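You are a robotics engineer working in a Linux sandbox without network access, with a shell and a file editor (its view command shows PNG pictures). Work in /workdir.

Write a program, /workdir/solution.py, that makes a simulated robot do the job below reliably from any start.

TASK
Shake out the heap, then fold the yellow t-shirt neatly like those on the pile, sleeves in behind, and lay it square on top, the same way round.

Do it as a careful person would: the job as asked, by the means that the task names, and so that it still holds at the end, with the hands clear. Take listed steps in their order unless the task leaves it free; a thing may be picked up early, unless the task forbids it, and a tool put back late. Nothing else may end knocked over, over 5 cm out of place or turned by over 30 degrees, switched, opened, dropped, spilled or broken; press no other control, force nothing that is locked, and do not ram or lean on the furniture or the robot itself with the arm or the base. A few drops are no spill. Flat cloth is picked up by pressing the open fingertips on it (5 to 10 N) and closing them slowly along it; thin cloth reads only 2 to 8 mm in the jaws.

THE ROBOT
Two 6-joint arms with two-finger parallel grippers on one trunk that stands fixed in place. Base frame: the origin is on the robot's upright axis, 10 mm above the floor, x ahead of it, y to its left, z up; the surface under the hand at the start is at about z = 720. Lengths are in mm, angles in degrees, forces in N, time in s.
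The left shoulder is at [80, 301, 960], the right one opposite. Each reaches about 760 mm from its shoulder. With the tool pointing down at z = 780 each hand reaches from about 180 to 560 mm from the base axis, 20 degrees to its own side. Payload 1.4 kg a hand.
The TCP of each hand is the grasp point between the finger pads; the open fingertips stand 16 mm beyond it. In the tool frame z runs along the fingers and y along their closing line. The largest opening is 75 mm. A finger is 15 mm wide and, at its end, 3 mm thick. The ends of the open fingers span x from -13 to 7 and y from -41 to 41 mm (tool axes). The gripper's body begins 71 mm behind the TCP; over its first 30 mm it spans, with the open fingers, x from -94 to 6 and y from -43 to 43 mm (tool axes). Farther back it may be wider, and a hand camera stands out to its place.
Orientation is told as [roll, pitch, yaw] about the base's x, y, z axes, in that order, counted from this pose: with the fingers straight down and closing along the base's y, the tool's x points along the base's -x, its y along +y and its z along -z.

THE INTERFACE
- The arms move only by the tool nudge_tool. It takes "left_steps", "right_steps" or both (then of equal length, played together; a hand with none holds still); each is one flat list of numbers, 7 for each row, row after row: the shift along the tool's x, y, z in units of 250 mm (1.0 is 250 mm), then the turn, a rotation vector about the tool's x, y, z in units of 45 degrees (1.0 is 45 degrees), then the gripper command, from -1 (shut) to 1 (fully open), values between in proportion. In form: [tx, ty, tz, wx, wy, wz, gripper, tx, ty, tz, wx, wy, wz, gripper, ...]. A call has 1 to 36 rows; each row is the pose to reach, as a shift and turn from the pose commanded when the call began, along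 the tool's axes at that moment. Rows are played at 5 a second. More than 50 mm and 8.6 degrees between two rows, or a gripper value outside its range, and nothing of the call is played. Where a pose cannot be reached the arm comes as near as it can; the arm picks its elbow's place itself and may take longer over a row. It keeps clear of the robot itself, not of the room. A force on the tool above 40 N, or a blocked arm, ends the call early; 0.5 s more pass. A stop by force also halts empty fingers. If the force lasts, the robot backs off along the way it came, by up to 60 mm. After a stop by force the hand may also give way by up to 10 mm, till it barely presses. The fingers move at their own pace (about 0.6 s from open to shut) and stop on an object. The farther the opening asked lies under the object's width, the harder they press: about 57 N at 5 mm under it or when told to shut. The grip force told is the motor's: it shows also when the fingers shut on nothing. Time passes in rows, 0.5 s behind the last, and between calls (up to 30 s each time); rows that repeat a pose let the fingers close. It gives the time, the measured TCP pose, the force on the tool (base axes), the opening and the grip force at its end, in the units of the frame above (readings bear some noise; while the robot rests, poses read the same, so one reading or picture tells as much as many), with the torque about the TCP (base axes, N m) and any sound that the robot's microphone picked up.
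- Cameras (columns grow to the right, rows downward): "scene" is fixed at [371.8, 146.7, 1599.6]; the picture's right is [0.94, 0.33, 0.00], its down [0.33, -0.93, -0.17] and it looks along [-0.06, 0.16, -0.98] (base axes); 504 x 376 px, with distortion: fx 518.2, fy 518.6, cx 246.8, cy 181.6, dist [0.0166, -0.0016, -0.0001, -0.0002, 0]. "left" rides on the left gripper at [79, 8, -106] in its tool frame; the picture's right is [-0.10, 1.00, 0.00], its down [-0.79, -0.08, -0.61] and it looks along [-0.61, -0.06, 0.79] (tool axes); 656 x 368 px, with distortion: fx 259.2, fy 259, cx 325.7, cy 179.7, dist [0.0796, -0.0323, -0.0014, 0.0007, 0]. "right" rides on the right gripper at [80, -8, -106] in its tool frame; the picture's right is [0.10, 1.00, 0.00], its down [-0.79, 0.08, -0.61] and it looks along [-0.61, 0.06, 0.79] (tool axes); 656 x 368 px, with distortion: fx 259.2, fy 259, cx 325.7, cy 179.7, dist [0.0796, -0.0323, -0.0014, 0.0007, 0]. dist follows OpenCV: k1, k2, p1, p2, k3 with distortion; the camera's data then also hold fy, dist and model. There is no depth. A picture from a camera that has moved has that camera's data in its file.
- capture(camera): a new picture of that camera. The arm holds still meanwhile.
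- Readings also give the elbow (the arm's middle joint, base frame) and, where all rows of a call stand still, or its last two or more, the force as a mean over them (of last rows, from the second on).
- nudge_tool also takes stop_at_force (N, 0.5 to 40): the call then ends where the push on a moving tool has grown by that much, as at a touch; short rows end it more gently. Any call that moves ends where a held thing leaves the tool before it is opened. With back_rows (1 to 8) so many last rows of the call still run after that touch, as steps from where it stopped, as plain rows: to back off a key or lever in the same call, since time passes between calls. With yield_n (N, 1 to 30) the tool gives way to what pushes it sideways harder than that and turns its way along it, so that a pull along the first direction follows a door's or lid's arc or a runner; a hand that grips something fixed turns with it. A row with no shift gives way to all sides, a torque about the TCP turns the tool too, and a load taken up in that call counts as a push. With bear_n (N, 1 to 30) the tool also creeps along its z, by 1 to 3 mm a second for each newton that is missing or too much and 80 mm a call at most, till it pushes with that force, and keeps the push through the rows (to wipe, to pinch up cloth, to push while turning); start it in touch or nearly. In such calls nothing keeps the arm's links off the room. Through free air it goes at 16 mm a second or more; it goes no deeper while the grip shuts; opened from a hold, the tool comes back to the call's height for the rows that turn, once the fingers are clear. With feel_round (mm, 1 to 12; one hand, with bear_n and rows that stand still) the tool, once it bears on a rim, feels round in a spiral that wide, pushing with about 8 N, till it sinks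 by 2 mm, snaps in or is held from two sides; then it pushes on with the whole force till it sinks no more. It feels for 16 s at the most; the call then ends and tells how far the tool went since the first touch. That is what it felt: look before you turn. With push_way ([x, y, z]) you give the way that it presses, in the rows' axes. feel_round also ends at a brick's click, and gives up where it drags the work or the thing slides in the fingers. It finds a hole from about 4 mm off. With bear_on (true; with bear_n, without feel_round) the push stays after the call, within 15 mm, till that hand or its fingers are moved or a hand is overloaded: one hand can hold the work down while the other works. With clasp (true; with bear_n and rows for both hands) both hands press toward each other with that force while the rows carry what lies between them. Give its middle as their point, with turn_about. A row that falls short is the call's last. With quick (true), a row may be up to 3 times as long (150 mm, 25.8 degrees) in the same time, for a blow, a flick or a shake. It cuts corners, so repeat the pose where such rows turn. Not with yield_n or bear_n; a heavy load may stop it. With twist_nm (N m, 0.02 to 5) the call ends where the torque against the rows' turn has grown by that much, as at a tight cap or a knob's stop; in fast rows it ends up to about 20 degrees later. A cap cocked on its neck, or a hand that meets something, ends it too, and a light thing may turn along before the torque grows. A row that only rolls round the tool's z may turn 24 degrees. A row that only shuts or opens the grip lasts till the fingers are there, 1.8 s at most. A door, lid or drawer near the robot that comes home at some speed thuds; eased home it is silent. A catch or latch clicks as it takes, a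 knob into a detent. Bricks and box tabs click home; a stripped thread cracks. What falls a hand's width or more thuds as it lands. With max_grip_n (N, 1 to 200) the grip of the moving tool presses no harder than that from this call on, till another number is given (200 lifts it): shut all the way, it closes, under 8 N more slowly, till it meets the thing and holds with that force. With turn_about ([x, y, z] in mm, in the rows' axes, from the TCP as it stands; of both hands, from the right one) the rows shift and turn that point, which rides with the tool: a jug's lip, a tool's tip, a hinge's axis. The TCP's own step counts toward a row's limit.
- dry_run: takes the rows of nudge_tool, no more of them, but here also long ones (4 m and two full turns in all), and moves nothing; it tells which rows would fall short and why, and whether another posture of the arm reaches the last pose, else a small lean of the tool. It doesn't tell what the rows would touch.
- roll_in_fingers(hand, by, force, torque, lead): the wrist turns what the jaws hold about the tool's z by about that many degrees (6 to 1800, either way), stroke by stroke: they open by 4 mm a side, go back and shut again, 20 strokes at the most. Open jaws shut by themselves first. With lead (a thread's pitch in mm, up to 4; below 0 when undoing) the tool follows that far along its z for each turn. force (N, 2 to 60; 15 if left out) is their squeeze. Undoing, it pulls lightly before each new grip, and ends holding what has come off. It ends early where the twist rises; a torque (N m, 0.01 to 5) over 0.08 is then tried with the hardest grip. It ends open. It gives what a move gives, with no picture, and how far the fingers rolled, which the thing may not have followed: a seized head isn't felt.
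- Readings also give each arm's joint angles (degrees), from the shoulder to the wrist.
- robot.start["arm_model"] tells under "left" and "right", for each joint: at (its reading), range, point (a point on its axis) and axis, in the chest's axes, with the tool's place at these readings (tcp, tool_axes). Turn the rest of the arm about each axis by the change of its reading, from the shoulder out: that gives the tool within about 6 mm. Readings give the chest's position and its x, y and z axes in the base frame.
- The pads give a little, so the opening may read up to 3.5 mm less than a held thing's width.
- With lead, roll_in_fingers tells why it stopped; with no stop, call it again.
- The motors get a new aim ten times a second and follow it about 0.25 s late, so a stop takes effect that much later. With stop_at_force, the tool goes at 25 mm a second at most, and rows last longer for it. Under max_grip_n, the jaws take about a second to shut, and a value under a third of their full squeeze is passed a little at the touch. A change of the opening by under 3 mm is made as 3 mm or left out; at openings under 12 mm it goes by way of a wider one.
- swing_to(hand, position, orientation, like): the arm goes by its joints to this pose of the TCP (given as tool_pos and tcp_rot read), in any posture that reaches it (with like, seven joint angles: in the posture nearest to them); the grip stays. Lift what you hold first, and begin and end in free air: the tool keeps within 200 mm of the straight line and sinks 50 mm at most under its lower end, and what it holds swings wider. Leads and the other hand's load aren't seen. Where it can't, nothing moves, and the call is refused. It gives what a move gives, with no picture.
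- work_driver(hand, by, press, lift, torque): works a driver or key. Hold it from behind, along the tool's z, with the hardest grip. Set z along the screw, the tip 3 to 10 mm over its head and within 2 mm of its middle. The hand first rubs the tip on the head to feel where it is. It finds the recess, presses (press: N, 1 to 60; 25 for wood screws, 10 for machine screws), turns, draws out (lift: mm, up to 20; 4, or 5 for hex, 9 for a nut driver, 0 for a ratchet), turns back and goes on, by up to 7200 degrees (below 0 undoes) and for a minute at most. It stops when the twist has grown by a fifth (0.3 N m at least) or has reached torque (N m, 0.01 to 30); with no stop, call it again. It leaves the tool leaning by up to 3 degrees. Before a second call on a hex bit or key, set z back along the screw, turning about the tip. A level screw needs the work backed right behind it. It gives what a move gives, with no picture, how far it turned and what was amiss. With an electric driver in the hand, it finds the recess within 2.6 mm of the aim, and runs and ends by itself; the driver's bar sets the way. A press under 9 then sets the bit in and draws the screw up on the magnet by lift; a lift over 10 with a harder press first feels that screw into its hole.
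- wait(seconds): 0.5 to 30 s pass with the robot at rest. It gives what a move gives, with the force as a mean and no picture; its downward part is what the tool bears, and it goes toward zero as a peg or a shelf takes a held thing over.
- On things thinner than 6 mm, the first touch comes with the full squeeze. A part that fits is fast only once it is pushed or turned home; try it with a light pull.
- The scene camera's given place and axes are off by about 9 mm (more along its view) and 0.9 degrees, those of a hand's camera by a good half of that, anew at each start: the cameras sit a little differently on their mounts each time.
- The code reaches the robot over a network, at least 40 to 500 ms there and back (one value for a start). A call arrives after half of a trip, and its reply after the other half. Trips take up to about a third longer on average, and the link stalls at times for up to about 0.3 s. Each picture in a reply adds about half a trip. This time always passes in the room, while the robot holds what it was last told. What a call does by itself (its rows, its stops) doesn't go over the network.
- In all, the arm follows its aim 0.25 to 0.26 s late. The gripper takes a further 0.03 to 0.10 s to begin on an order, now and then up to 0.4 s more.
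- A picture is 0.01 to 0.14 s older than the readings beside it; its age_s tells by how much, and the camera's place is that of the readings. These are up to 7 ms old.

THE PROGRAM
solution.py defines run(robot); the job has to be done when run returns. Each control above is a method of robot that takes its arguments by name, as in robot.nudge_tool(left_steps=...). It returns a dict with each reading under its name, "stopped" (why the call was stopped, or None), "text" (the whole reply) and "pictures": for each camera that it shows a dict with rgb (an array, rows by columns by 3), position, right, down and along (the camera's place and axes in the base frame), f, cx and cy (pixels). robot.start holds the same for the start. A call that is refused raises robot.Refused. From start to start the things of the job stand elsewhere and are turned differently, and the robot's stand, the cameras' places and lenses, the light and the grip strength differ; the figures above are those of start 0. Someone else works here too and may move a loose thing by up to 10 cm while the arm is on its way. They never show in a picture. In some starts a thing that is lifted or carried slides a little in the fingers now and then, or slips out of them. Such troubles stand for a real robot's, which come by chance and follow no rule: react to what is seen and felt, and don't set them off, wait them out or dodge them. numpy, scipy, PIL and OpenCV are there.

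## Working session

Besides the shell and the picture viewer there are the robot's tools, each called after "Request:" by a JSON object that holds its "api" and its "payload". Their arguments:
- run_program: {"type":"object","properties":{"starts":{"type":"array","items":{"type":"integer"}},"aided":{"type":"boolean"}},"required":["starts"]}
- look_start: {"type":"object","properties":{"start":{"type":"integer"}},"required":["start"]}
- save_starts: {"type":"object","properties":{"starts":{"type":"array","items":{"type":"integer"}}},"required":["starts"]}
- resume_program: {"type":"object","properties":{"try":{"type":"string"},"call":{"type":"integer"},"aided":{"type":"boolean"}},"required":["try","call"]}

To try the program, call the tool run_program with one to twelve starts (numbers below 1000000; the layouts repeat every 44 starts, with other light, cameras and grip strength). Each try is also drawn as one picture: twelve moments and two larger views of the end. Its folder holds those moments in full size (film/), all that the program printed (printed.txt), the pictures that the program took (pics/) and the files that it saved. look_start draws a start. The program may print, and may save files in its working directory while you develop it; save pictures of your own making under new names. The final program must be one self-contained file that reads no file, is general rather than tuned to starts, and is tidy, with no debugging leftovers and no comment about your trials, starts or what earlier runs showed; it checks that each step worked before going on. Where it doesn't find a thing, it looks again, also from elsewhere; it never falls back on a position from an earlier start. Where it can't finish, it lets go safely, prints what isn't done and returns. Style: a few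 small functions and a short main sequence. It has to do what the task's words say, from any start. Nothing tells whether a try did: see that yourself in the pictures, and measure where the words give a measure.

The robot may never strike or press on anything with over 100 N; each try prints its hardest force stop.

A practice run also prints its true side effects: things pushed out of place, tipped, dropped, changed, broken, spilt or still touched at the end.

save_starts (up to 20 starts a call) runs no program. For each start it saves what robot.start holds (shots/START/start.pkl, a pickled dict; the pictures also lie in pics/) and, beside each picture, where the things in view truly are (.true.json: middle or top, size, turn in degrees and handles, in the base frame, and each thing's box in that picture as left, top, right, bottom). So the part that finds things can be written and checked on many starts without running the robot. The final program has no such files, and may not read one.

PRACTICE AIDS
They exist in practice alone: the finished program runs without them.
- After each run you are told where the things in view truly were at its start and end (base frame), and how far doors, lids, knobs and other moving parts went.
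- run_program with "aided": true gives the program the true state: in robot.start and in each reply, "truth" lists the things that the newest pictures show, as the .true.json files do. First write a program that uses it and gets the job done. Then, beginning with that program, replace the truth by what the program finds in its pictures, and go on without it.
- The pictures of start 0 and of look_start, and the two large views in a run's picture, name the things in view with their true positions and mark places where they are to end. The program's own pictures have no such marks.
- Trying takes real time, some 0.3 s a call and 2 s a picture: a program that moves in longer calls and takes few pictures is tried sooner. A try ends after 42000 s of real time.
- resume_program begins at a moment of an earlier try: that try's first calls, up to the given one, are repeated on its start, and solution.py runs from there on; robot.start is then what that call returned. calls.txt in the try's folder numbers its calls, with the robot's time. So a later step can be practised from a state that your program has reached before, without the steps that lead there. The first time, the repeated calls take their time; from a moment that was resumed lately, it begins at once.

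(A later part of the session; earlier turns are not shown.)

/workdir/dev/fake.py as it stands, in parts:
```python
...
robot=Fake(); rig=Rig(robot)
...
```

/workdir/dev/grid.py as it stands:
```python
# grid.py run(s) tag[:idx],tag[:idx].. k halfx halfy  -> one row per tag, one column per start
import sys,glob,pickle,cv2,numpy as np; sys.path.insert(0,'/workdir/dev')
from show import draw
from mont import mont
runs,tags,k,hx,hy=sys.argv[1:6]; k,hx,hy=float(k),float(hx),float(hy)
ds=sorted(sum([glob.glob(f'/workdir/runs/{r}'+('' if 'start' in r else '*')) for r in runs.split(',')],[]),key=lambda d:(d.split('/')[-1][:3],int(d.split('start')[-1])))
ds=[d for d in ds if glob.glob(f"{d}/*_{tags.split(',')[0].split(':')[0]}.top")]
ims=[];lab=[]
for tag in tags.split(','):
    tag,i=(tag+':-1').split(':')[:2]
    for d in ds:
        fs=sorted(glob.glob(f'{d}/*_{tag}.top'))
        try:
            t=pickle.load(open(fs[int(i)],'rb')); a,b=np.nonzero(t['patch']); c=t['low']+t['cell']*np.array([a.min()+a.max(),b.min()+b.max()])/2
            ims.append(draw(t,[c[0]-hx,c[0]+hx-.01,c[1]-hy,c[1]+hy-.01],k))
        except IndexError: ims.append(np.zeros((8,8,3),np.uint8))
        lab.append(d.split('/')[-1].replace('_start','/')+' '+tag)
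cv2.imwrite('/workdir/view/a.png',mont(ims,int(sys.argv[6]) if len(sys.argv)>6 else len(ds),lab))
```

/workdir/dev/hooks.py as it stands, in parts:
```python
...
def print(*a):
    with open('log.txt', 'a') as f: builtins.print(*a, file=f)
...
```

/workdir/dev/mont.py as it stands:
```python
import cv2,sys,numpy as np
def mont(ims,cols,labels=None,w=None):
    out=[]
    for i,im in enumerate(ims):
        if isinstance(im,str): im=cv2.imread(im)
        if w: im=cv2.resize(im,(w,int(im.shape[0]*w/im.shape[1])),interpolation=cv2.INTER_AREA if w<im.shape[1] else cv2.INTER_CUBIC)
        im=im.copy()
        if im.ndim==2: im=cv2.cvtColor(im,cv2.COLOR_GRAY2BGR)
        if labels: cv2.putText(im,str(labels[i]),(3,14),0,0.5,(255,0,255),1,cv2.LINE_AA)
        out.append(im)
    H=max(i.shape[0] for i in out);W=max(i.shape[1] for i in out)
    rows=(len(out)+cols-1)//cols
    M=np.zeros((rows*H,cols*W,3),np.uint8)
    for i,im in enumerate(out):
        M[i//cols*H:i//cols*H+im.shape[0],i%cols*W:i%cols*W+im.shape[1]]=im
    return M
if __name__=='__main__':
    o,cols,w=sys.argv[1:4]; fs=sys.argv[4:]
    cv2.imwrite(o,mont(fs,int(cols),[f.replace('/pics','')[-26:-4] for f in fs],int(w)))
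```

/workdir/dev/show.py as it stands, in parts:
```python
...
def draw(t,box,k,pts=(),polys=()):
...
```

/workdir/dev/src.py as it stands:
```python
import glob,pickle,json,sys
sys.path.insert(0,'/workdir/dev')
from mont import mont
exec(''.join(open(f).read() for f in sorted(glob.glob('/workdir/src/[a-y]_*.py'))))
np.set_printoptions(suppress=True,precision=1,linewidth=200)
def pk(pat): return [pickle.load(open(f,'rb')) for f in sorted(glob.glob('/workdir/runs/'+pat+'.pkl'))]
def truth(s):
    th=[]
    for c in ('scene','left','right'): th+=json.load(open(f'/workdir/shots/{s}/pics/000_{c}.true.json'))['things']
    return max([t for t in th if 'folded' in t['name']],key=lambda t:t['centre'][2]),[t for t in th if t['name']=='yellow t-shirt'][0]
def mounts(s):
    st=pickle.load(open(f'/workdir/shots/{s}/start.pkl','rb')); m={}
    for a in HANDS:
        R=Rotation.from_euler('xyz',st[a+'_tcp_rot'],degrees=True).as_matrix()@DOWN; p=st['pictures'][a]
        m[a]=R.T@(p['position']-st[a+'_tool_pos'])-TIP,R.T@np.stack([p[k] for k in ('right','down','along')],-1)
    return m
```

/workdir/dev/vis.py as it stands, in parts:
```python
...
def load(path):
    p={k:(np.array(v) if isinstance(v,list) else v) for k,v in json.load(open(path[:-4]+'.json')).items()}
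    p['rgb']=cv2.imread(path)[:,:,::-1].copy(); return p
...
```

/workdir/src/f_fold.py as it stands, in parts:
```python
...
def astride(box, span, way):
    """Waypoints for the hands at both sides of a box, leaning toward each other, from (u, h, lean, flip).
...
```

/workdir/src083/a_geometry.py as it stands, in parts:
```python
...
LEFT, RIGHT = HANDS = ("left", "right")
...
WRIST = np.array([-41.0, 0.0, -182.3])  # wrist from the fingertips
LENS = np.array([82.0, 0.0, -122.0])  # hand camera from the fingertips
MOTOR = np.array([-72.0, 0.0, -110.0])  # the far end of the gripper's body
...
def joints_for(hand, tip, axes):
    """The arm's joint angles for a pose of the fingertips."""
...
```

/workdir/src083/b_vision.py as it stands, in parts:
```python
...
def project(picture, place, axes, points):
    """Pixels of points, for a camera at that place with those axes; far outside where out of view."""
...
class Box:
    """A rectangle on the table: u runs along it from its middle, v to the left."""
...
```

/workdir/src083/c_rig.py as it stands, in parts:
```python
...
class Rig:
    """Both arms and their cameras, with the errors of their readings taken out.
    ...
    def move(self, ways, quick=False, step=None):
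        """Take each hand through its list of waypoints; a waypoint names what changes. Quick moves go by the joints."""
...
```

View /workdir/view/a.png

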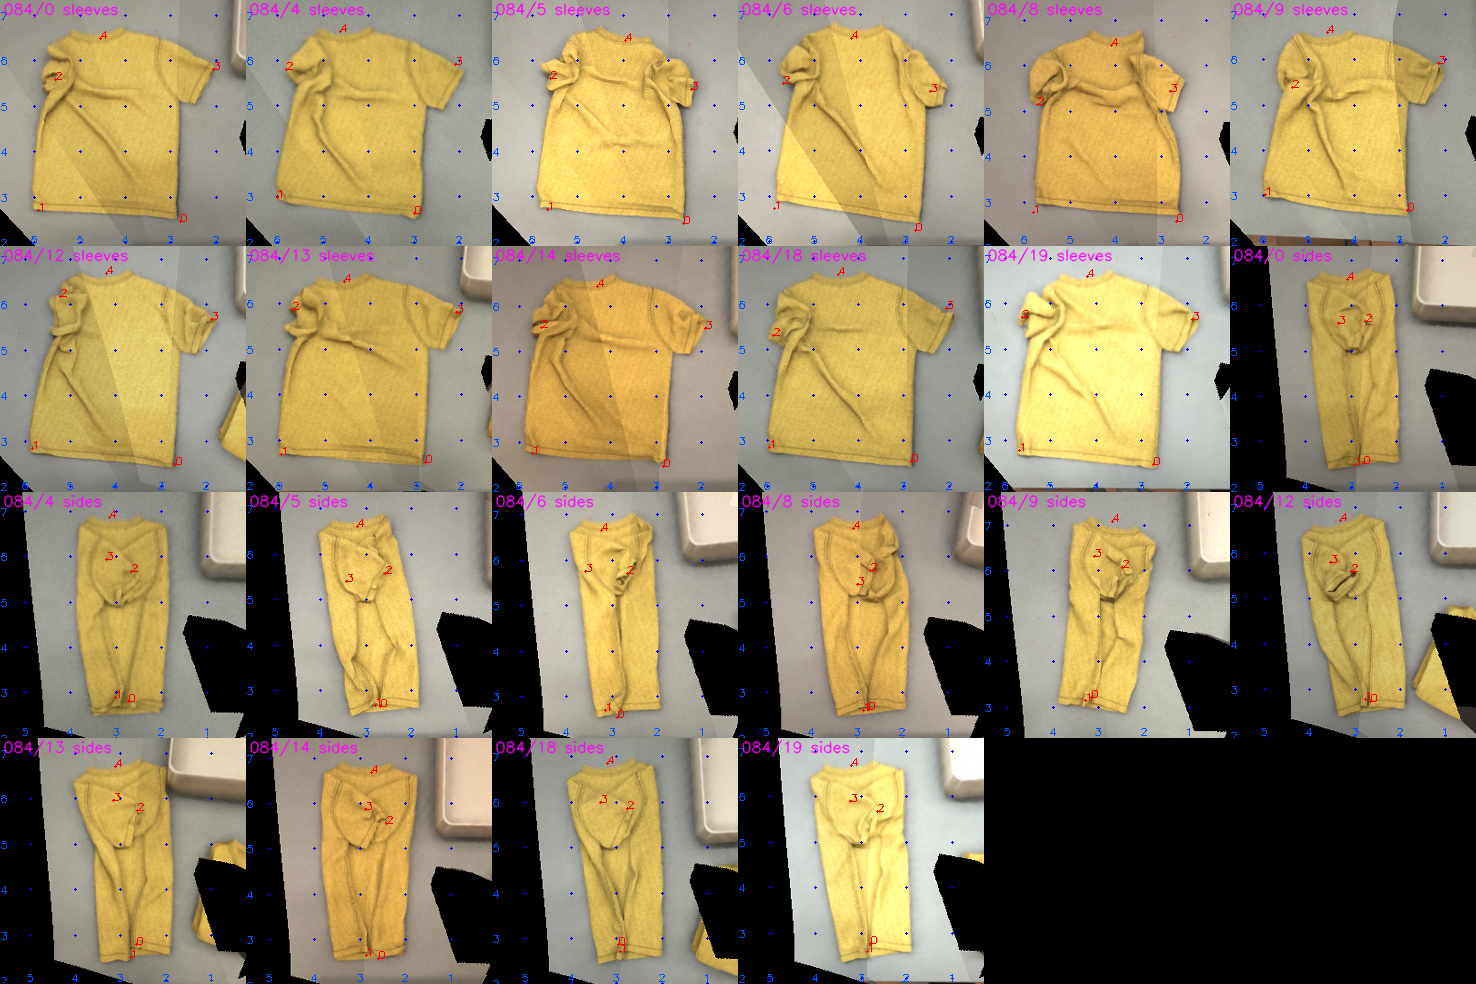

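View /workdir/view/b.png

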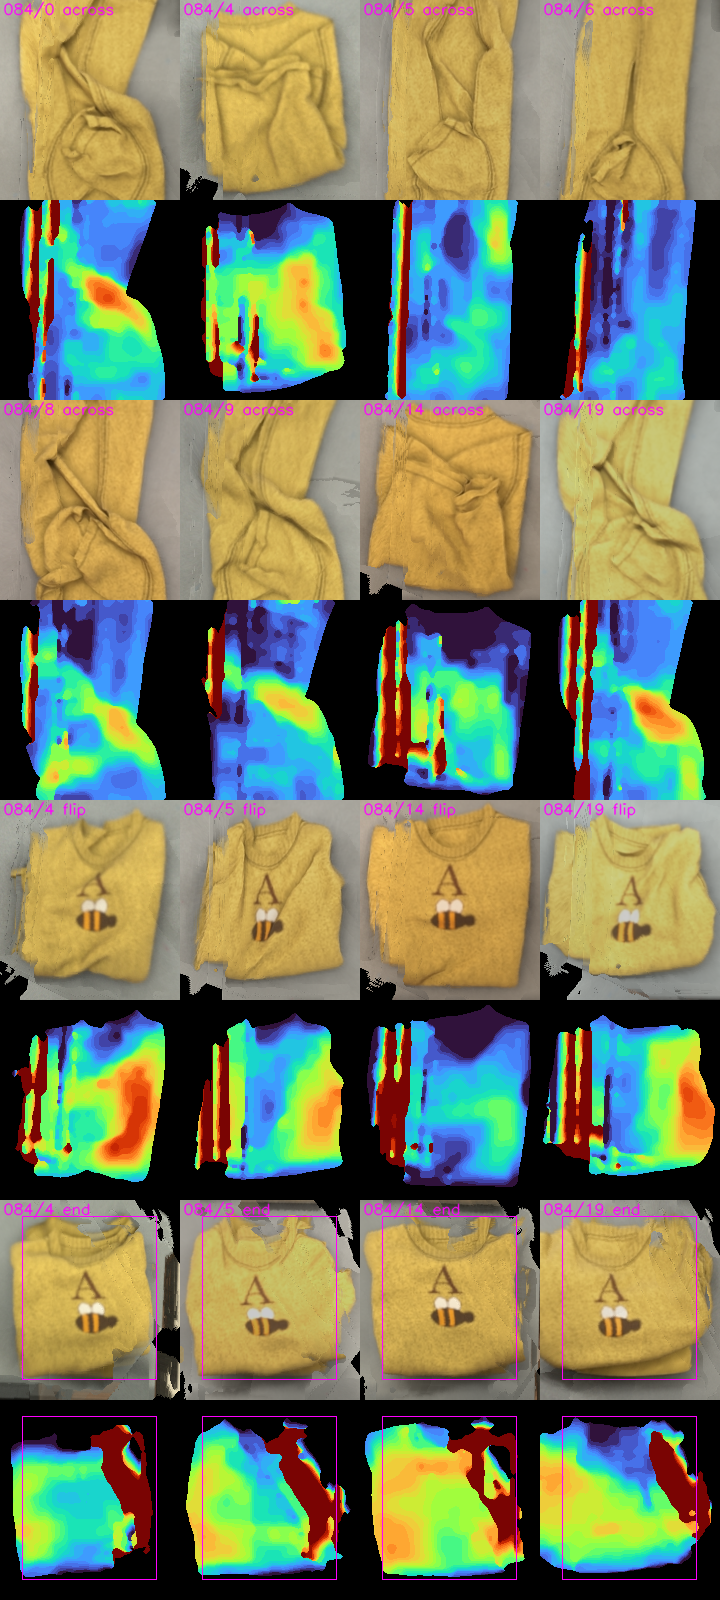

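```bash
cd /workdir
ls runs/084_start14/film; cat dev/seq.py | head -40; cat dev/stereo.py; cat dev/fake.py
```

```text
00_0s.png
01_23s.png
02_45s.png
03_66s.png
04_89s.png
05_116s.png
06_156s.png
07_195s.png
08_249s.png
09_312s.png
10_361s.png
11_418s.png
# seq.py run tags starts ncols k [box]: one row per start
import sys,glob,pickle,cv2,numpy as np; sys.path.insert(0,'/workdir/dev')
from show import draw; from mont import mont
run,tags,starts,n,k=sys.argv[1:6]; n=int(n); box=[float(v) for v in sys.argv[6:10]] or (180,720,100,740)
ims=[];lab=[]
for s in starts.split(','):
    fs=sorted(sum([glob.glob(f'/workdir/runs/{run}_start{s}/*_{t}.top') for t in tags.split(',')],[])); fs=fs[:n] if n>0 else fs[n:]
    for f in fs:
        t=pickle.load(open(f,'rb')); b=box
        if len(box)<4:
            i,j=np.nonzero(t['patch']); c=t['low']+t['cell']*np.array([i.min()+i.max(),j.min()+j.max()])/2; b=[c[0]-box[0],c[0]+box[0],c[1]-box[-1],c[1]+box[-1]]
        ims.append(draw(t,b,float(k))); lab.append(f'{s} '+f.split('/')[-1][:3])
    for _ in range(abs(n)-len(fs)): ims.append(np.zeros((8,8,3),np.uint8)); lab.append('')
W=max(i.shape[1] for i in ims)
cv2.imwrite('/workdir/view/a.png',mont(ims,abs(n)*max(1,1400//(W*abs(n))),lab))
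# stereo.py runs tags [cols] -> view/b.png: colour + height (0..60) per packet
exec(open('/workdir/dev/src.py').read())
from multiprocessing import Pool
def hm(f):
    t=pickle.load(open(f,'rb')); end='end' in f.split('/')[-1] or 'pat' in f; base=t['zt']+(t['ph'] if end else 0); c=np.array(t['near'],float)
    box=Box(c,t['pb'][1] if end else 0); g=np.arange(-140,140,1.4); U,W=np.meshgrid(g,g[10:-10],indexing='ij'); xy=c+U[...,None]*box.axes[0]+W[...,None]*box.axes[1]
    zs=np.arange(-46 if end else -6,76,2.); cost=[];cols=[]
    for z in zs:
        I=[];M=[];C=[]
        for p in t['P']:
            px=project(p,p['place'],p['axes'],np.dstack([xy,np.full(U.shape,base+z)])).astype('f'); im=cv2.remap(p['rgb'].astype('f'),px,None,cv2.INTER_CUBIC); C.append(im)
            a=cv2.GaussianBlur(np.log(np.maximum(im,0)+10),(0,0),.7); I.append(a-cv2.GaussianBlur(a,(0,0),5)*.9); M.append(cv2.remap(p['free'],px,None,cv2.INTER_NEAREST).astype('f'))
        I,M,C=map(np.array,(I,M,C)); n=M.sum(0); w=(M/np.maximum(n,1))[...,None]; m=(I*w).sum(0)
        d=(I-m)*M[...,None]; d-=np.array([cv2.GaussianBlur(x,(0,0),4) for x in d])
        e=np.where(n>1,np.minimum((d*d).sum((0,3))/np.maximum(n-1,1),.01),.004)
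        v=cv2.GaussianBlur(np.minimum(((m-cv2.GaussianBlur(m,(0,0),3))**2).sum(-1),.02),(0,0),3.5)
        e=cv2.GaussianBlur(e,(0,0),3.5); cost.append(e/(e+v)); cols.append((C*w).sum(0))
    cost=np.array(cost); tot=0; pen=np.minimum(.06*abs(np.subtract.outer(*[np.arange(len(zs))]*2))**1.3,1.5).astype('f')
    for ax in (1,2):
        for sg in (1,-1):
            A=np.moveaxis(cost,ax,0)[::sg].astype('f').copy()
            for i in range(1,len(A)): A[i]+=(A[i-1][None]+pen[...,None]).min(1)-A[i-1].min(0)
            tot=tot+np.moveaxis(A[::sg],0,ax)
    k=ndimage.median_filter(tot.argmin(0),5); H=zs[k]; rgb=np.take_along_axis(np.array(cols),k[None,...,None],0)[0]
    r,gr,b=cv2.split(cv2.GaussianBlur(rgb,(0,0),1)); y=ndimage.binary_fill_holes((np.minimum(r,gr)-b>.26*(r+12))&(gr-b>.5*(r-b)))
    y=ndimage.binary_opening(y&(H>-4 if end else True),iterations=2); L,n=ndimage.label(y); y=L==L[100,90]; inner=ndimage.binary_erosion(y,iterations=10)
    st=np.percentile(H[inner],[10,50,90,99.5]).astype(int); ext=[int(x) for x in (U[y].min(),U[y].max(),W[y].min(),W[y].max())]
    hc=cv2.applyColorMap(np.uint8(np.clip(H/60*255,0,255)),cv2.COLORMAP_TURBO)*y[...,None].astype(np.uint8); im=np.uint8(np.clip(rgb[...,::-1]*200/np.median(r[y]),0,255)).copy()
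    if end:
        for a in (im,hc): cv2.rectangle(a,(90-67,100-80),(90+67,100+83),(255,0,255),1)
    return np.vstack([im[::-1,::-1],hc[::-1,::-1]]),f"{f.split('/')[-2].replace('_start','/')} {f.split('_')[-1][:-7]}",f"h{st.tolist()} u{ext[:2]} v{ext[2:]} {ext[1]-ext[0]}x{ext[3]-ext[2]} fill {y.sum()*1.96/(ext[1]-ext[0])/(ext[3]-ext[2]):.2f}"
if __name__=='__main__':
    ds=sorted(sum([glob.glob(f'/workdir/runs/{r}'+('' if 'start' in r else '*')) for r in sys.argv[1].split(',')],[]),key=lambda d:(d.split('/')[-1][:3],int(d.split('start')[-1])))
    fs=[f for tag in sys.argv[2].split(',') for d in ds for f in sorted(glob.glob(f'{d}/*_{tag}.stereo'))]
    cv2.setNumThreads(1); R=Pool(4).map(hm,fs)
    for r in R: print(r[1],r[2] if 'end' in r[1] or 'pat' in r[1] else r[2].split(' u')[0])
    cv2.imwrite('/workdir/view/b.png',mont([r[0] for r in R],int(sys.argv[3]) if len(sys.argv)>3 else 8,[r[1] for r in R]))
"""kinematic stand-in: python3 dev/fake.py <<E code using rig E"""
import sys,io,contextlib; sys.path.insert(0,'/workdir/dev')
import colfit as CF
exec(open('/workdir/dev/src.py').read())
BALLS=np.load('/workdir/dev/balls.npy')
class Fake:
    class Refused(Exception): pass
    def __init__(s,n=2):
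        s.start=pickle.load(open(f'/workdir/shots/{n}/start.pkl','rb')); s.r=dict(s.start); s.m=mounts(n); s.verbose=1; s.t=0
    def pose(s,a):
        R=Rotation.from_euler('xyz',s.r[a+'_tcp_rot'],degrees=True).as_matrix()@DOWN; return np.array(s.r[a+'_tool_pos']),R
    def swing_to(s,**k): return s.r
    def capture(s,camera):
        p,R=s.pose(camera); o,C=s.m[camera]; C=R@C
        return {'pictures':{camera:dict(s.start['pictures'][camera],position=p+R@(TIP+o),right=C[:,0],down=C[:,1],along=C[:,2])}}
    def nudge_tool(s,quick=False,**k):
        P0={a:s.pose(a) for a in HANDS}; G=[]; low=[]; near=[]; ln={a:[] for a in HANDS}
        for i in range(len(next(iter(k.values())))//7):
            for a in HANDS:
                if a+'_steps' in k:
                    r=np.array(k[a+'_steps'][7*i:7*i+7]); p,R=P0[a]; p=p+R@r[:3]*250; R=R@Rotation.from_rotvec(r[3:6]*45,degrees=True).as_matrix(); q,Q=s.pose(a)
                    assert length(p-q)<(150 if quick else 50) and np.degrees(Rotation.from_matrix(Q.T@R).magnitude())<(25.8 if quick else 8.6)
                    s.r[a+'_tool_pos']=p; s.r[a+'_tcp_rot']=Rotation.from_matrix(R@DOWN).as_euler('xyz',degrees=True); s.r[a+'_gripper_width']=max(7,(r[6]+1)*37.5)
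                    c=p+R@(TIP+LENS); low.append(c[2]-730); near.append(min(c[0],p[0]-23) if abs(p[1])<520 and min(c[2],p[2])<900 else 999); ln[a].append(-Rotation.from_matrix(R@DOWN).as_euler('ZYX',degrees=True)[1])
            P=[s.pose(a) for a in HANDS]
            G.append(CF.gap(BALLS,np.array([[np.vstack([p+R@TIP,R.T,CF.chain(a,p+R@TIP,R)]) for a,(p,R) in zip(HANDS,P)]]))[0])
        s.t+=.2*len(G)+.7
        if s.verbose or min(G)<15 or min(near)<192 or min(low)<35: print(f'rows {len(G)} gap {min(G):.0f}@{np.argmin(G)} camh {min(low):.0f} camx {min(near):.0f}',*[f'{a[0]} {s.pose(a)[0].round()} lean {min(v):.0f}..{max(v):.0f}' for a,v in ln.items() if v])
        return s.r
hands=snap=checkpoint=keep=lambda *a,**k:0
V=lambda n,*o:o[-1]
robot=Fake(); rig=Rig(robot)
def rect(box):
    v=TopView([],730); return Garment(v,box.covers(v.xy))
if __name__=='__main__': exec(sys.stdin.read())
```

```bash
cd /workdir && cat src/d_calibrate.py
```

```text
# ---------------------------------------------------------------- getting to know the place

def find_print(rig):
    """Where the print of the pile's top shirt is."""
    pictures = []
    for y, yaw in ((-20, 0), (-200, 0), (-120, -30), (60, 10)):
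        pictures.append(rig.look(RIGHT, at=(275, y), h=250, yaw=yaw, lean=-5))
        view = TopView(pictures[-1:], rig.table + 40)
        for patch in view.garments():
            spot, strength = view.printed(patch)
            print('patch', patch.sum() * 4, spot, strength)  # DEV
            if strength > 0.2 and view.seen[length(view.xy - spot) < 45].all():
                return np.append(spot, rig.table + 40), pictures[-1]
    raise Failed("the pile is not to be seen")


def viewpoints(rig, hand, mark):
    """Widely differing waypoints from which a hand's camera sees the mark."""
    options = np.array(list(product(range(-100, 101, 10), range(-20, 41, 10), range(-30, 31, 15),
                                    range(-36, 37, 12), (240, 300, 360))), float)
    turn, lean, roll, aside, distance = options.T
    yaw = bearing(mark[:2] - ARM_BASE[hand]) + turn
    axes = tool_axes(yaw, lean, roll)
    ray = np.stack(np.broadcast_arrays(-0.36, np.tan(np.radians(aside)), 1), -1)
    lens = mark - np.einsum("nij,nj->ni", axes, ray * (distance / length(ray))[:, None])
    tip = lens - axes @ LENS
    usable = (within_range(joints_for(hand, tip, axes)) & within_range(joints_for(hand, tip + [0, 0, FINGER_HALF], axes))
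              & (tip[:, 0] > 235) & (lens[:, 0] > 210) & (tip[:, 2] > mark[2] + 110) & (lens[:, 2] > mark[2] + 0.65 * distance))
    for wish_turn, wish in product((-90, 0, 90), ((-20, 0, -36, 240), (30, 0, -36, 360), (30, 0, 36, 240), (-20, 0, 36, 360))):
        k = np.argmin(length((options - [wish_turn, *wish]) / [10, 15, 40, 12, 80]) + 1e3 * ~usable)
        yield dict(at=tip[k, :2], h=tip[k, 2] - rig.table, yaw=yaw[k], lean=lean[k], roll=roll[k])


def sight(picture, pattern, mark):
    """The pixel at which a picture shows the pattern that lies near the mark, or None."""
    view = TopView([picture], mark[2], mark[:2] - 120, mark[:2] + 120, 1.0)
    if not view.cloth.any():
        return None
    view.rgb[~view.seen] = np.median(view.rgb[view.cloth], 0)
    match = cv2.matchTemplate(view.rgb, pattern, cv2.TM_CCOEFF_NORMED)
    middle = view.xy[np.unravel_index(match.argmax(), match.shape)] + (np.array(pattern.shape[:2]) - 1) / 2
    if match.max() < 0.7 or not view.seen[length(view.xy - middle) < 18].all():
        return None
    return project(picture, picture["place"], picture["axes"], np.append(middle, mark[2]))


def calibrate(rig):
    """Find the errors of joints and camera mounts by watching the pile's print from many sides."""
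    rig.park(LEFT)
    mark, picture = find_print(rig)
    pattern = TopView([picture], mark[2], mark[:2] - 30, mark[:2] + 30.5, 1.0).rgb
    sightings = []
    for hand in (RIGHT, LEFT):
        pictures = [rig.look(hand, **where) for where in viewpoints(rig, hand, mark)]
        found = [(picture, pixel) for picture in pictures if (pixel := sight(picture, pattern, mark)) is not None]
        rig.park(hand)
        print(hand, 'found', len(found))  # DEV
        if len(found) < 7:
            raise Failed("the pile's print was lost from view")
        sightings += found

    def misfit(x):
        errors = dict(zip(HANDS, np.split(x[3:], 2)))
        off = [project(picture, *rig.camera(picture, errors[picture["hand"]]), mark + x[:3]) - pixel for picture, pixel in sightings]
        return np.concatenate([np.ravel(off) / 0.7, x[3:] / np.tile(LIKELY_ERROR, 2)])

    fit = least_squares(misfit, np.zeros(3 + 2 * len(LIKELY_ERROR)), loss="soft_l1", f_scale=2)
    print('fit', np.abs(fit.fun[:-30]).mean().round(2), *np.split(fit.x[3:], 2), mark + fit.x[:3])  # DEV
    if np.abs(fit.fun[:2 * len(sightings)]).mean() > 2:
        raise Failed("the pile did not lie still")
    rig.error = dict(zip(HANDS, np.split(fit.x[3:], 2)))
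    rig.read_state()
    return mark + fit.x[:3]


def touch(rig, hand, spot, above):
    """The height at which the fingertips, coming down from above, meet the table."""
    over = dict(at=spot, yaw=bearing(spot - ARM_BASE[hand]), lean=0, roll=0, grip=35, h=170)
    rig.move({hand: [over, dict(h=above + 15)]}, quick=True)
    for h in np.arange(above, above - 120, -7.0):
        rig.move({hand: [dict(h=h)]})
        tip, axes = rig.true_pose(hand)
        reached = tip[2] - FINGER_HALF * abs(axes[2, 0]) - rig.table
        if reached - h > 13:
            rig.move({hand: [dict(h=170)]}, quick=True)
            return reached
    raise Failed("the table was not found")


def look_down(rig, hand, direction):
    """A picture, from high up, of the band of table that runs in this direction from the arm's base."""
    side = -1 if hand == LEFT else 1
    turn = dict(yaw=direction + 85 * side, lean=-16, roll=-28 * side)
    tip = np.append(ARM_BASE[hand] + 345 * heading(direction), 453) - tool_axes(**turn) @ LENS
    return rig.look(hand, at=tip[:2], h=tip[2], **turn)


def survey(rig, hand, near, height, ignore=None):
    """The garment nearest to a point, looked at from above until all of its outline has been seen."""
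    first = bearing(near - ARM_BASE[hand])
    directions = sorted(set(np.clip(first + 18 * np.arange(-4.5, 5), -64, 64)), key=lambda d: abs(d - first))
    pictures = [look_down(rig, hand, directions.pop(0))]
    while directions:
        pictures.append(look_down(rig, hand, directions.pop(0)))
        view = TopView(pictures, rig.table + height)
        patches = view.garments(ignore)
        if patches:
            patch = min(patches, key=lambda p: length(view.xy[p] - near).min())
            hidden = view.xy[ndimage.binary_dilation(patch, iterations=5) & ~view.seen & (view.xy[..., 0] > TRUNK[0])]
            wanted = [d for d in map(bearing, hidden - ARM_BASE[hand]) if abs(d) < 70]
            if len(wanted) < 10:
                return Garment(view, patch)
            directions.sort(key=lambda d: abs(d - wanted[0]))
    raise Failed("the garment could not be seen whole")


def find_pile(rig, near, top):
    """The top shirt of the pile as a box that points toward its collar."""
    shirt = survey(rig, RIGHT, near, top - 8)
    pile = shirt.box(bearing(shirt.points.mean(0) - shirt.mark))
    print('pile', pile.middle, round(pile.direction), pile.size, round(top), pile.local(shirt.mark)); rig.pb = (pile.middle, pile.direction, pile.size); rig.ph = top  # DEV
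    return Box(pile.middle, pile.direction, pile.size, top)


def bare_spot(wish, shirt, pile):
    """The spot nearest to the wished one where nothing lies on the table."""
    spots = np.array(list(product(range(250, 460, 10), range(0, 650, 10))), float)
    free = (length(spots[:, None] - shirt.points[::20]).min(1) > 55) & ~pile.covers(spots, 70)
    return spots[np.argmin(length(spots - wish) + 1e4 * ~free)]


def prepare(rig):
    """Calibrate the arms, feel for the table, and find the pile and the heap."""
    mark = persist(3, calibrate, rig)
    pile = find_pile(rig, mark[:2], mark[2] - rig.table)
    rig.park(RIGHT)
    heap = survey(rig, LEFT, WORK_MIDDLE, 4, pile)
    table = touch(rig, LEFT, bare_spot((430, 550), heap, pile), pile.top - 20)
    rig.park(LEFT)
    rig.error[RIGHT][BASE][2] += table - touch(rig, RIGHT, bare_spot((260, 220), heap, pile), table + 14)
    rig.table += table
    pile.top -= table
    rig.read_state()
    rig.park(RIGHT)
    return pile
```

```bash
cd /workdir && ls runs/084_start14 | tail -42 | grep png | tr '\n' ' '; python3 - <<'E'
import cv2,glob,sys,numpy as np
sys.path.insert(0,'dev')
from mont import mont
ims=[];lab=[]
for s in (14,4):
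    for pat in ('*roll_scene.png','*laid_scene.png','*over_scene.png'):
        f=sorted(glob.glob(f'runs/084_start{s}/{pat}'))[-1]; ims.append(cv2.imread(f)); lab.append(f[-20:])
    f=sorted(glob.glob(f'runs/084_start{s}/film/*'))[-1]; im=cv2.imread(f); print(im.shape); ims.append(cv2.resize(im,(504,376))); lab.append('end')
cv2.imwrite('view/a.png',mont(ims,4,lab))
E
```

```text
262_lay_right.png 264_lay_right.png 266_x_right.png 268_x_right.png 270_x_right.png 272_x_right.png 274_x_right.png film.png (400, 640, 3)
(400, 640, 3)
```

View /workdir/runs/084_start14/film.png

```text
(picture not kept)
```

```bash
cd /workdir && python3 dev/grid.py 084 spread:-1,near:-1 2.2 270 270 6
```

```text
(no output)
```

View /workdir/view/a.png

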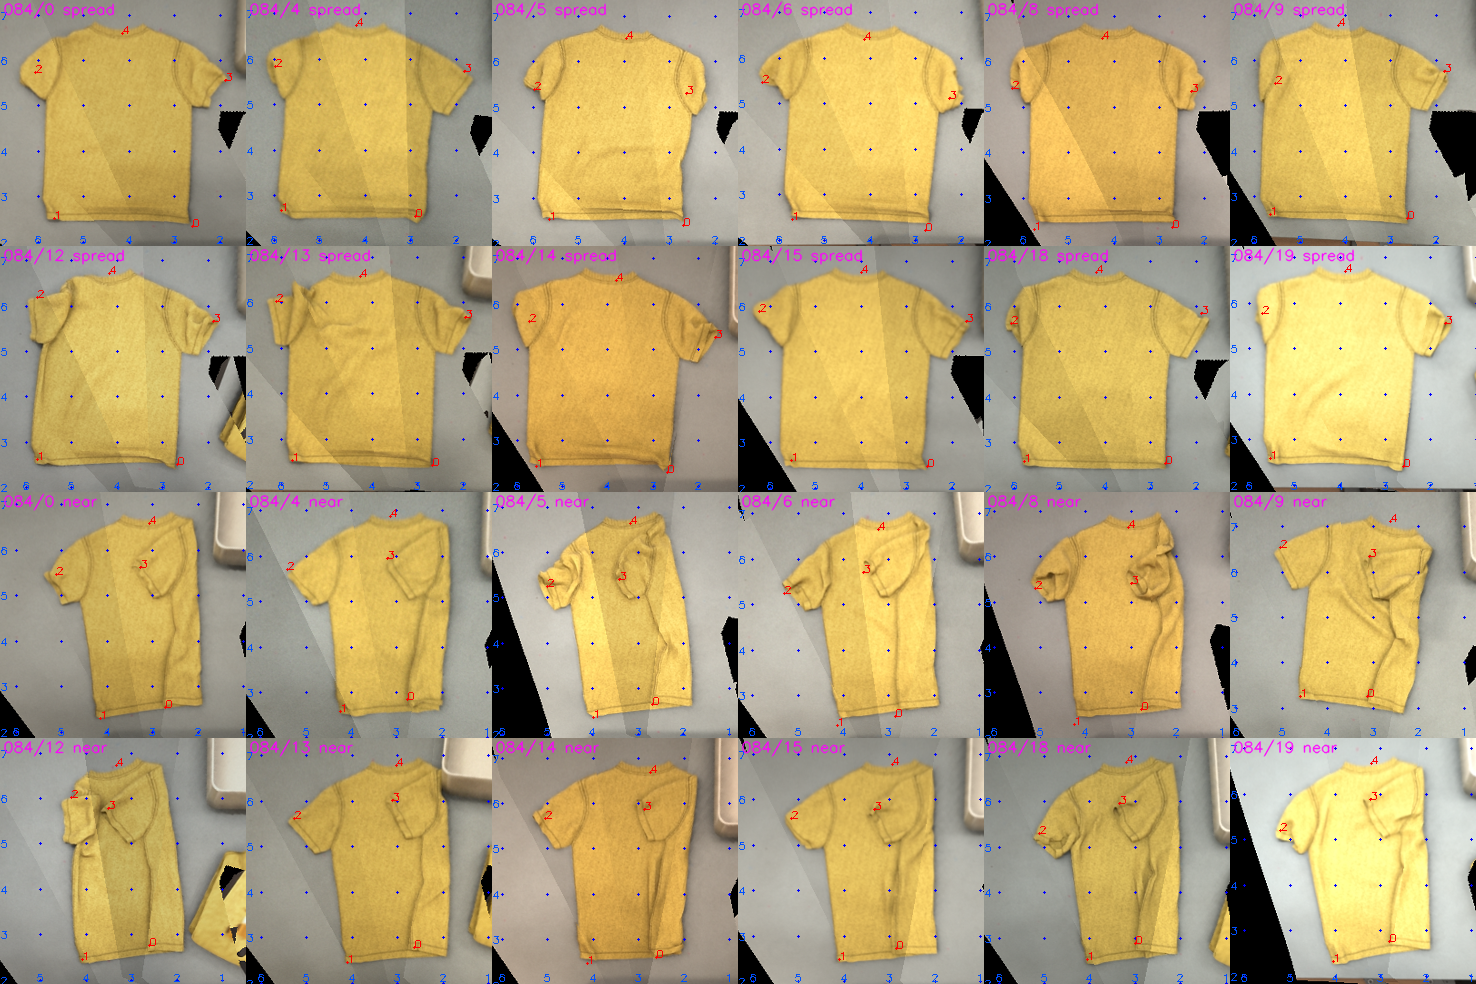

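```bash
cd /workdir && python3 - <<'E'
import cv2,glob,sys,numpy as np,json,pickle
sys.path.insert(0,'dev')
from mont import mont
from show import draw
exec(open('dev/src.py').read())
ims=[];lab=[]
for s in (14,4):
    for pat,c,z in (('*roll_scene.png',(330,290),20),('*laid_scene.png',(350,290),20),('*over_scene.png',(350,-110),100)):
        f=sorted(glob.glob(f'runs/084_start{s}/{pat}'))[-1]; im=cv2.imread(f); p=json.load(open(f[:-4]+'.json'))
        px=project(p,np.array(p['position']),np.array([p['right'],p['down'],p['along']]).T,np.array([*c,p['zt']+z]))
        im=cv2.getRectSubPix(im,(220,220),tuple(map(float,px))); ims.append(cv2.resize(im,(330,330),interpolation=cv2.INTER_CUBIC)); lab.append(f[-20:])
    f=sorted(glob.glob(f'runs/084_start{s}/*_across.top'))[-1]; ims.append(draw(pickle.load(open(f,'rb')),[200,530,140,470],1.)); lab.append('across')
cv2.imwrite('view/a.png',mont(ims,4,lab))
E
grep -A22 'CHECKPOINT across' runs/084_start14/log.txt | cut -c1-200;  grep -A14 'CHECKPOINT flip' runs/084_start14/log.txt | cut -c1-200; grep -A20 'CHECKPOINT lay' runs/084_start14/log.txt | cut -c1-200; tail -3 runs/084_start14/log.txt
```

```text
CHECKPOINT across 205
[206 t=308 w=1279] L [283 342  48] l-0 e[ 0 -1 -3] g67.8 R [279 216  51] l2 e[ 0 -5 -7] g65.9 
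[207 t=312 w=1318] L [282 331  11] l-0 e[-1 -1 -1] g3.5 R [281 231   8] l2 e[ 2 -1 -4] g3.8 
[208 t=317 w=1378] L [247 334 236] l-34 e[ 0  0 -2] g3.5 R [244 233 234] l45 e[ 1  0 -5] g3.8 
[209] survey across area 41288 print 0.026 ([[232, 255], [260, 298], [363, 257], [389, 303], [472, 288]], 0.34, 260)
collar [483.5 284.4] -5.5611825696184
[210 t=322 w=1464] L [275 331  54] l-18 e[-2 -1  0] g3.5 R [273 235  57] l1 e[0 3 5] g3.8 
[211] own [[279, 241, 754], [287, 316, 748], [359, 256, 751], [388, 303, 729], [471, 289, 725]] open 0.4 top 72
[212 t=325 w=1516] L [395 357  36] l-23 e[-3  0  1] g3.5 R [387 255  36] l1 e[-1  2  4] g3.8 
[213] own [[381, 238, 739], [384, 320, 739], [378, 254, 737], [393, 303, 729], [473, 287, 725]] open 0.33 top 54
[214 t=327 w=1561] L [404 409 114] l-18 e[ 1 -3 -2] g19.8 R [383 202 114] l0 e[1 3 0] g19.8 
[215 t=330 w=1563] R [ 291 -482  241] l10 e[ 1 -2 -1] g74.9 
[216 t=333 w=1565] L [469 330 345] l-18 e[ 1  0 -2] g74.9 
[218 t=335 w=1566] L [460 200 345] l-18 e[ 3 -3 -1] g74.9 
[219] survey across area 47828 print 0.000 ([[379, 226], [382, 323], [376, 255], [393, 303], [473, 287]], 0.33, 44)
BOX across [365. 298.] -6 [235. 201.] (0.33, 44)
[220 t=336 w=1568] L [501 218 292] l-18 e[ 1 -3 -1] g74.9 
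[222 t=338 w=1569] L [441 240 292] l-18 e[ 0 -3 -1] g74.9 
[224 t=339 w=1570] L [381 224 294] l-18 e[ 1 -3  0] g74.9 
[226 t=341 w=1572] L [467 303 295] l-18 e[-1  0  2] g74.9 
[228 t=342 w=1573] L [442 169 296] l-17 e[ 1 -5  2] g74.9 
CHECKPOINT flip 229
[230 t=345 w=1576] L [344 210  61] l-0 e[-2 -5 -1] g74.9 
CHECKPOINT flip 229
[230 t=345 w=1576] L [344 210  61] l-0 e[-2 -5 -1] g74.9 
[231 t=350 w=1646] L [346 237  12] l-1 e[-3  1  0] g6.1 
VAR page 12
[232 t=358 w=1770] L [351 378  20] l2 e[ 1 -1  2] g4.5 
[233 t=361 w=1790] L [349 442 120] l20 e[-1 -2 -1] g44.5 
[234 t=364 w=1791] L [470 296 347] l-18 e[ 1 -3  0] g74.9 
[236 t=365 w=1793] L [448 174 346] l-18 e[-1  1  0] g74.9 
[237] survey flip area 48056 print 0.334 ([[386, 342], [389, 209], [372, 278], [377, 261], [467, 269]], 0.33, 42)
BOX flip [362. 282.] -1 [223. 213.] (0.33, 42)
[238 t=367 w=1794] L [495 199 291] l-18 e[ 0  1 -3] g74.9 
[240 t=368 w=1795] L [436 224 295] l-18 e[-1  1  1] g74.9 
[242 t=370 w=1797] L [374 209 293] l-17 e[-2 -2  0] g74.9 
[244 t=371 w=1798] L [465 281 295] l-18 e[-2  1  1] g74.9 
[246 t=373 w=1799] L [433 154 296] l-18 e[-1  0  2] g74.9 
CHECKPOINT lay 247
[248 t=376 w=1801] L [227 644 221] l10 e[-3  4 -1] g74.9 
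[249 t=378 w=1802] R [320  13 352] l-17 e[-5  3  5] g74.9 
[251 t=379 w=1804] R [409 -86 350] l-18 e[1 1 3] g74.9 
[252] survey lay area 38508 print 0.326 ([[386, 342], [389, 209], [372, 278], [377, 261], [467, 269]], 0.33, 42)
pile [ 352.5 -100.3] 2 [213.  179.1] 34 [-32.5  -0.6]
[253 t=382 w=1805] L [352 370  62] l0 e[-1 -1  0] g74.9 R [348 188  57] l16 e[-3 -6 -7] g74.9 
[254 t=387 w=1882] L [351 349  14] l-1 e[-3 -7  2] g6.7 R [354 211  15] l-1 e[2 3 2] g6.7 
VAR sag 4
[255 t=390 w=1937] L [351 354 137] l-2 e[-2 -6 -1] g6.7 R [353 208 136] l1 e[ 2  4 -3] g6.7 
[256 t=396 w=2053] L [361 -22 109] l1 e[ 1 -5  5] g6.7 R [ 365 -168  108] l0 e[0 4 4] g6.7 
[257] own [[390, -27, 833], [401, -157, 822], [384, -105, 778], [392, -96, 792], [437, -97, 769]] open 0.26 top 133
[258 t=398 w=2093] L [344 -21  56] l2 e[  4 -12  12] g6.7 R [ 346 -171   52] l-0 e[ 1 10  7] g6.7 
[259 t=401 w=2138] L [337  46 136] l-0 e[ 0 -3 -3] g40.0 R [ 346 -237  137] l-1 e[-2  2 -1] g40.0 
[260 t=403 w=2140] L [222 642 216] l9 e[-7  2 -6] g74.9 
[261 t=406 w=2141] R [321  13 344] l-18 e[-4  2 -3] g74.9 
[263 t=407 w=2142] R [408 -85 343] l-18 e[-1  1 -3] g74.9 
[264] survey lay area 43732 print 0.313 ([[371, -24], [383, -163], [378, -105], [385, -97], [439, -97]], 0.3, 81)
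[265 t=409 w=2144] R [380  12 293] l-18 e[ 0  0 -1] g74.9 
[267 t=410 w=2145] R [347 -38 293] l-17 e[ 3  2 -1] g74.9 
[269 t=412 w=2146] R [287 -58 291] l-17 e[ 3  3 -3] g74.9 
[275] survey end area 43732 print 0.313 ([[371, -24], [383, -163], [378, -105], [385, -97], [439, -97]], 0.3, 81)
END [0.4 2.5] 2 [-8.4 32.9] [-12.5   0.7]
TRUE corners [[-105, 96], [-90, -102], [98, -99], [92, 114]] own [[31, 80, 18], [35, -58, 14], [34, 0, 5], [41, 6, 16], [95, 4, 1]] top 43.0 0.3
```

View /workdir/view/a.png

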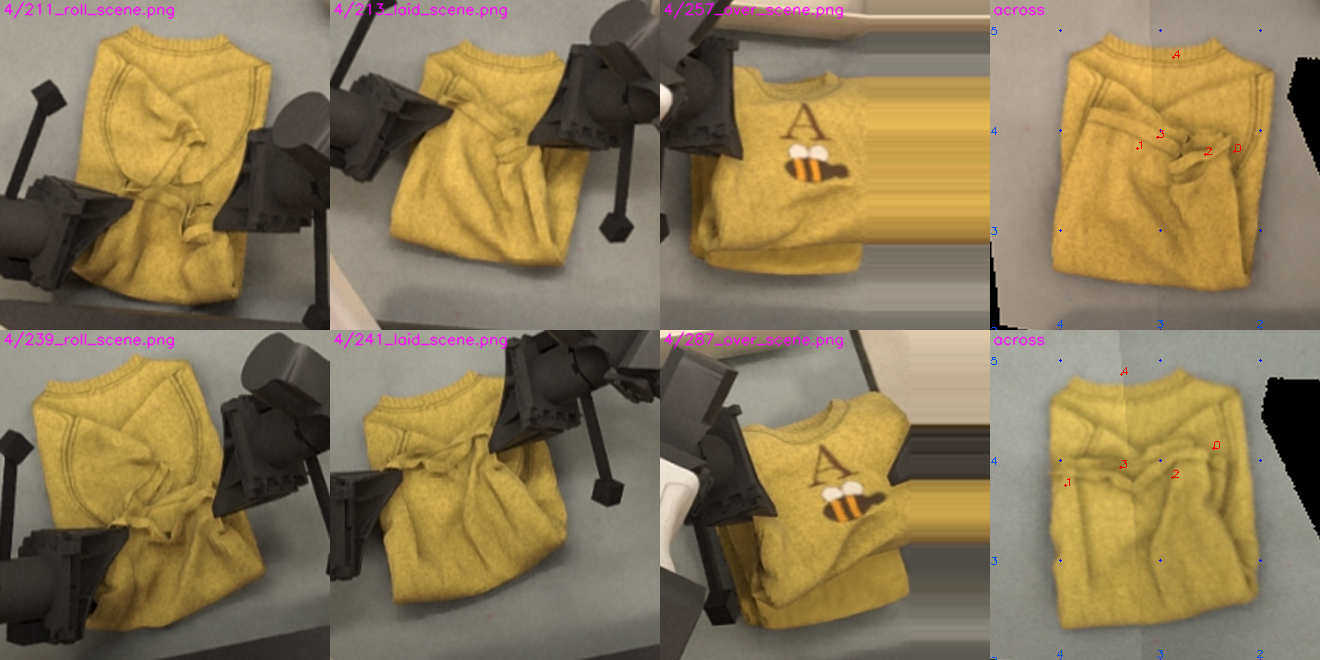

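```bash
cd /workdir && python3 - <<'E'
import pickle,glob
t=pickle.load(open(sorted(glob.glob('runs/084_start14/*_end.top'))[-1],'rb')); print(t['shirt']); print(t['pile'])
E
nproc; for s in 4 14; do grep -E '^TRUE' runs/084_start$s/log.txt; done; grep -h -E '^TRUE|^END' runs/083*/log.txt; grep -E '^CHECKPOINT' runs/084_start14/log.txt | tr '\n' ' '; grep -h -A1 -E '^CHECKPOINT' runs/084_start14/log.txt | grep -o 'w=[0-9]*' | tr '\n' ' '
```

```text
{'name': 'yellow t-shirt', 'centre': [333.0, -102.0, 778.0], 'corners': [[234.0, -15.0, 768.0], [259.0, -213.0, 777.0], [448.0, -200.0, 777.0], [430.0, 13.0, 762.0]], 'top_z': 807.0, 'own_corners': [[371.0, -24.0, 782.0], [383.0, -163.0, 778.0], [378.0, -105.0, 769.0], [385.0, -97.0, 780.0]], 'lies_open': 0.3, 'neck': [439.0, -97.0, 765.0]}
{'name': 'folded yellow t-shirt', 'centre': [344.0, -106.0, 753.0], 'size': [189.0, 229.0, 21.0], 'yaw': -87.0, 'tilt': 0, 'foot_top_z': [743.0, 764.0]}
2
TRUE corners [[-108, 95], [-82, -101], [95, -86], [71, 112]] own [[16, 92, 23], [28, -75, 20], [-9, -23, 16], [17, -12, 13], [84, 0, 1]] top 53.0 0.26
TRUE corners [[-105, 96], [-90, -102], [98, -99], [92, 114]] own [[31, 80, 18], [35, -58, 14], [34, 0, 5], [41, 6, 16], [95, 4, 1]] top 43.0 0.3
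END [-0.3 -8.9] 2 [-10.6  43.1] [-20.2 -41.4]
TRUE corners [[-110, 55], [-86, -109], [101, -112], [44, 113]] own [[48, 105, -15], [43, -95, -14], [31, -63, 9], [19, -65, 23], [70, -49, 1]] top 46.0 0.28
END [-2.2 -1.3] 7 [ 2.  -1.8] [ -2.7 -40.9]
TRUE corners [[-92, -118], [126, -53], [79, 68], [-117, 48]] own [[10, 4, 13], [42, -39, 22], [25, -15, 18], [32, -59, 7], [86, -26, 1]] top 50.0 0.24
END [-3.1  4.2] 2 [-10.2  10.8] [-1.9 -1.1]
TRUE corners [[-107, 80], [-73, -99], [77, -98], [86, 114]] own [[47, 64, 11], [40, -70, 5], [37, 30, 6], [55, -17, 19], [81, 8, 1]] top 51.0 0.25
END [-4.6 -2.1] 1 [ 3.  -0.4] [-11.  -33.6]
TRUE corners [[-122, 51], [-104, -92], [96, -102], [72, 78]] own [[37, 19, 12], [34, -59, 20], [22, 15, 24], [29, -61, 37], [91, -18, 2]] top 50.0 0.25
END [-0.6 -2.6] 2 [-3.3 -4.3] [-11.  -26.1]
TRUE corners [[-97, -93], [106, -81], [71, 75], [-103, 72]] own [[42, 25, 10], [31, -49, 23], [29, 35, 10], [27, -60, 34], [103, -12, 3]] top 53.0 0.24
CHECKPOINT spread 80 CHECKPOINT spread 85 CHECKPOINT spread 101 CHECKPOINT spread 115 CHECKPOINT sleeves 115 CHECKPOINT right 127 CHECKPOINT near 149 CHECKPOINT sides 187 CHECKPOINT across 205 CHECKPOINT flip 229 CHECKPOINT lay 247 CHECKPOINT end 275 w=72 w=1279 w=1576 w=1801 
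```

```bash
cd /workdir && python3 dev/fake.py <<'E'
import glob
for s,foot,span,row in ((18,Box((245,270),6),90,7),(13,Box((245,268),4),100,6),(12,Box((245,273),10),74,5),(4,Box((245,283),0),105,0)):
    f=sorted(glob.glob(f'runs/084_start{s}/rig*.pk'),key=lambda f:int(f.split('rig')[-1][:-3]))[-1]; d=pickle.load(open(f,'rb')); rig.error=d['error']; rig.table=d['table']
    robot.verbose=0; play=Rig.play; R=[]
    rig.play=lambda rows,q:(R.append(rows),[rig.command.__setitem__(h,p[-1][:2]) for h,p in rows.items()])
    rig.move(astride(foot,span,[(0,232,45,90)]),quick=True); R.clear()
    rig.move(astride(foot, span, [(0, 150, 45, 110), (5, 85, 45, 150), (30, 52, 45, 180)]),step=30)
    print(s,rig.table,rig.error[LEFT][3:9])
    for i,(tip,ax,g) in enumerate(R[0][LEFT],1):
        if i in (row-1,row) or (not row and i%2==0): print(' ',i,tip.round(),'lens',(tip+ax@LENS).round(),'motor',(tip+ax@MOTOR).round(),'wrist',(tip+ax@WRIST).round(),joints_for(LEFT,tip,ax).round())
E
```

```text
18 735.3854670560299 [ 2.6 -2.1  2.1  0.2  7.6 -0.1]
  6 [241. 313. 867.] lens [ 286.  351. 1001.] motor [186. 424. 910.] wrist [202. 456. 980.] [ 48.  11. 124.  77. -30.  76.]
  7 [242. 313. 858.] lens [294. 356. 988.] motor [181. 420. 905.] wrist [199. 454. 973.] [ 48.  11. 125.  75. -30.  83.]
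13 728.2737470129636 [ 1.9 -1.4 -0.7  9.4  7.7  0.1]
  5 [235. 316. 870.] lens [ 277.  351. 1006.] motor [187. 432. 910.] wrist [202. 463. 981.] [ 49.  12. 122.  79. -29.  69.]
  6 [235. 316. 861.] lens [285. 356. 994.] motor [182. 428. 905.] wrist [199. 461. 974.] [ 49.  13. 123.  77. -29.  76.]
12 722.9086099482345 [1.6 0.3 0.5 4.6 5.  1.3]
  4 [240. 309. 877.] lens [ 266.  346. 1016.] motor [186. 425. 910.] wrist [192. 456. 982.] [ 50.   9. 125.  77. -33.  66.]
  5 [240. 310. 868.] lens [ 274.  351. 1005.] motor [180. 421. 904.] wrist [189. 454. 975.] [ 50.  10. 127.  75. -33.  73.]
4 723.5810112845643 [ 3.6 -3.1  1.5  3.1  7.6 -3.5]
  2 [239. 338. 904.] lens [ 255.  356. 1049.] motor [228. 464. 941.] wrist [ 235.  487. 1016.] [ 47.  14. 109.  89. -26.  45.]
  4 [240. 338. 871.] lens [ 275.  360. 1012.] motor [213. 460. 912.] wrist [227. 485. 985.] [ 48.  17. 114.  82. -25.  58.]
  6 [242. 338. 854.] lens [293. 367. 989.] motor [201. 453. 901.] wrist [220. 481. 972.] [ 49.  18. 116.  79. -25.  70.]
  8 [244. 338. 836.] lens [309. 377. 962.] motor [190. 445. 890.] wrist [215. 477. 958.] [ 49.  20. 119.  75. -25.  84.]
  10 [253. 339. 818.] lens [328. 381. 937.] motor [189. 429. 890.] wrist [218. 460. 956.] [ 45.  16. 123.  68. -24. 103.]
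  12 [266. 338. 804.] lens [348. 394. 911.] motor [203. 430. 874.] wrist [236. 468. 934.] [ 44.  25. 118.  69. -26. 108.]
```

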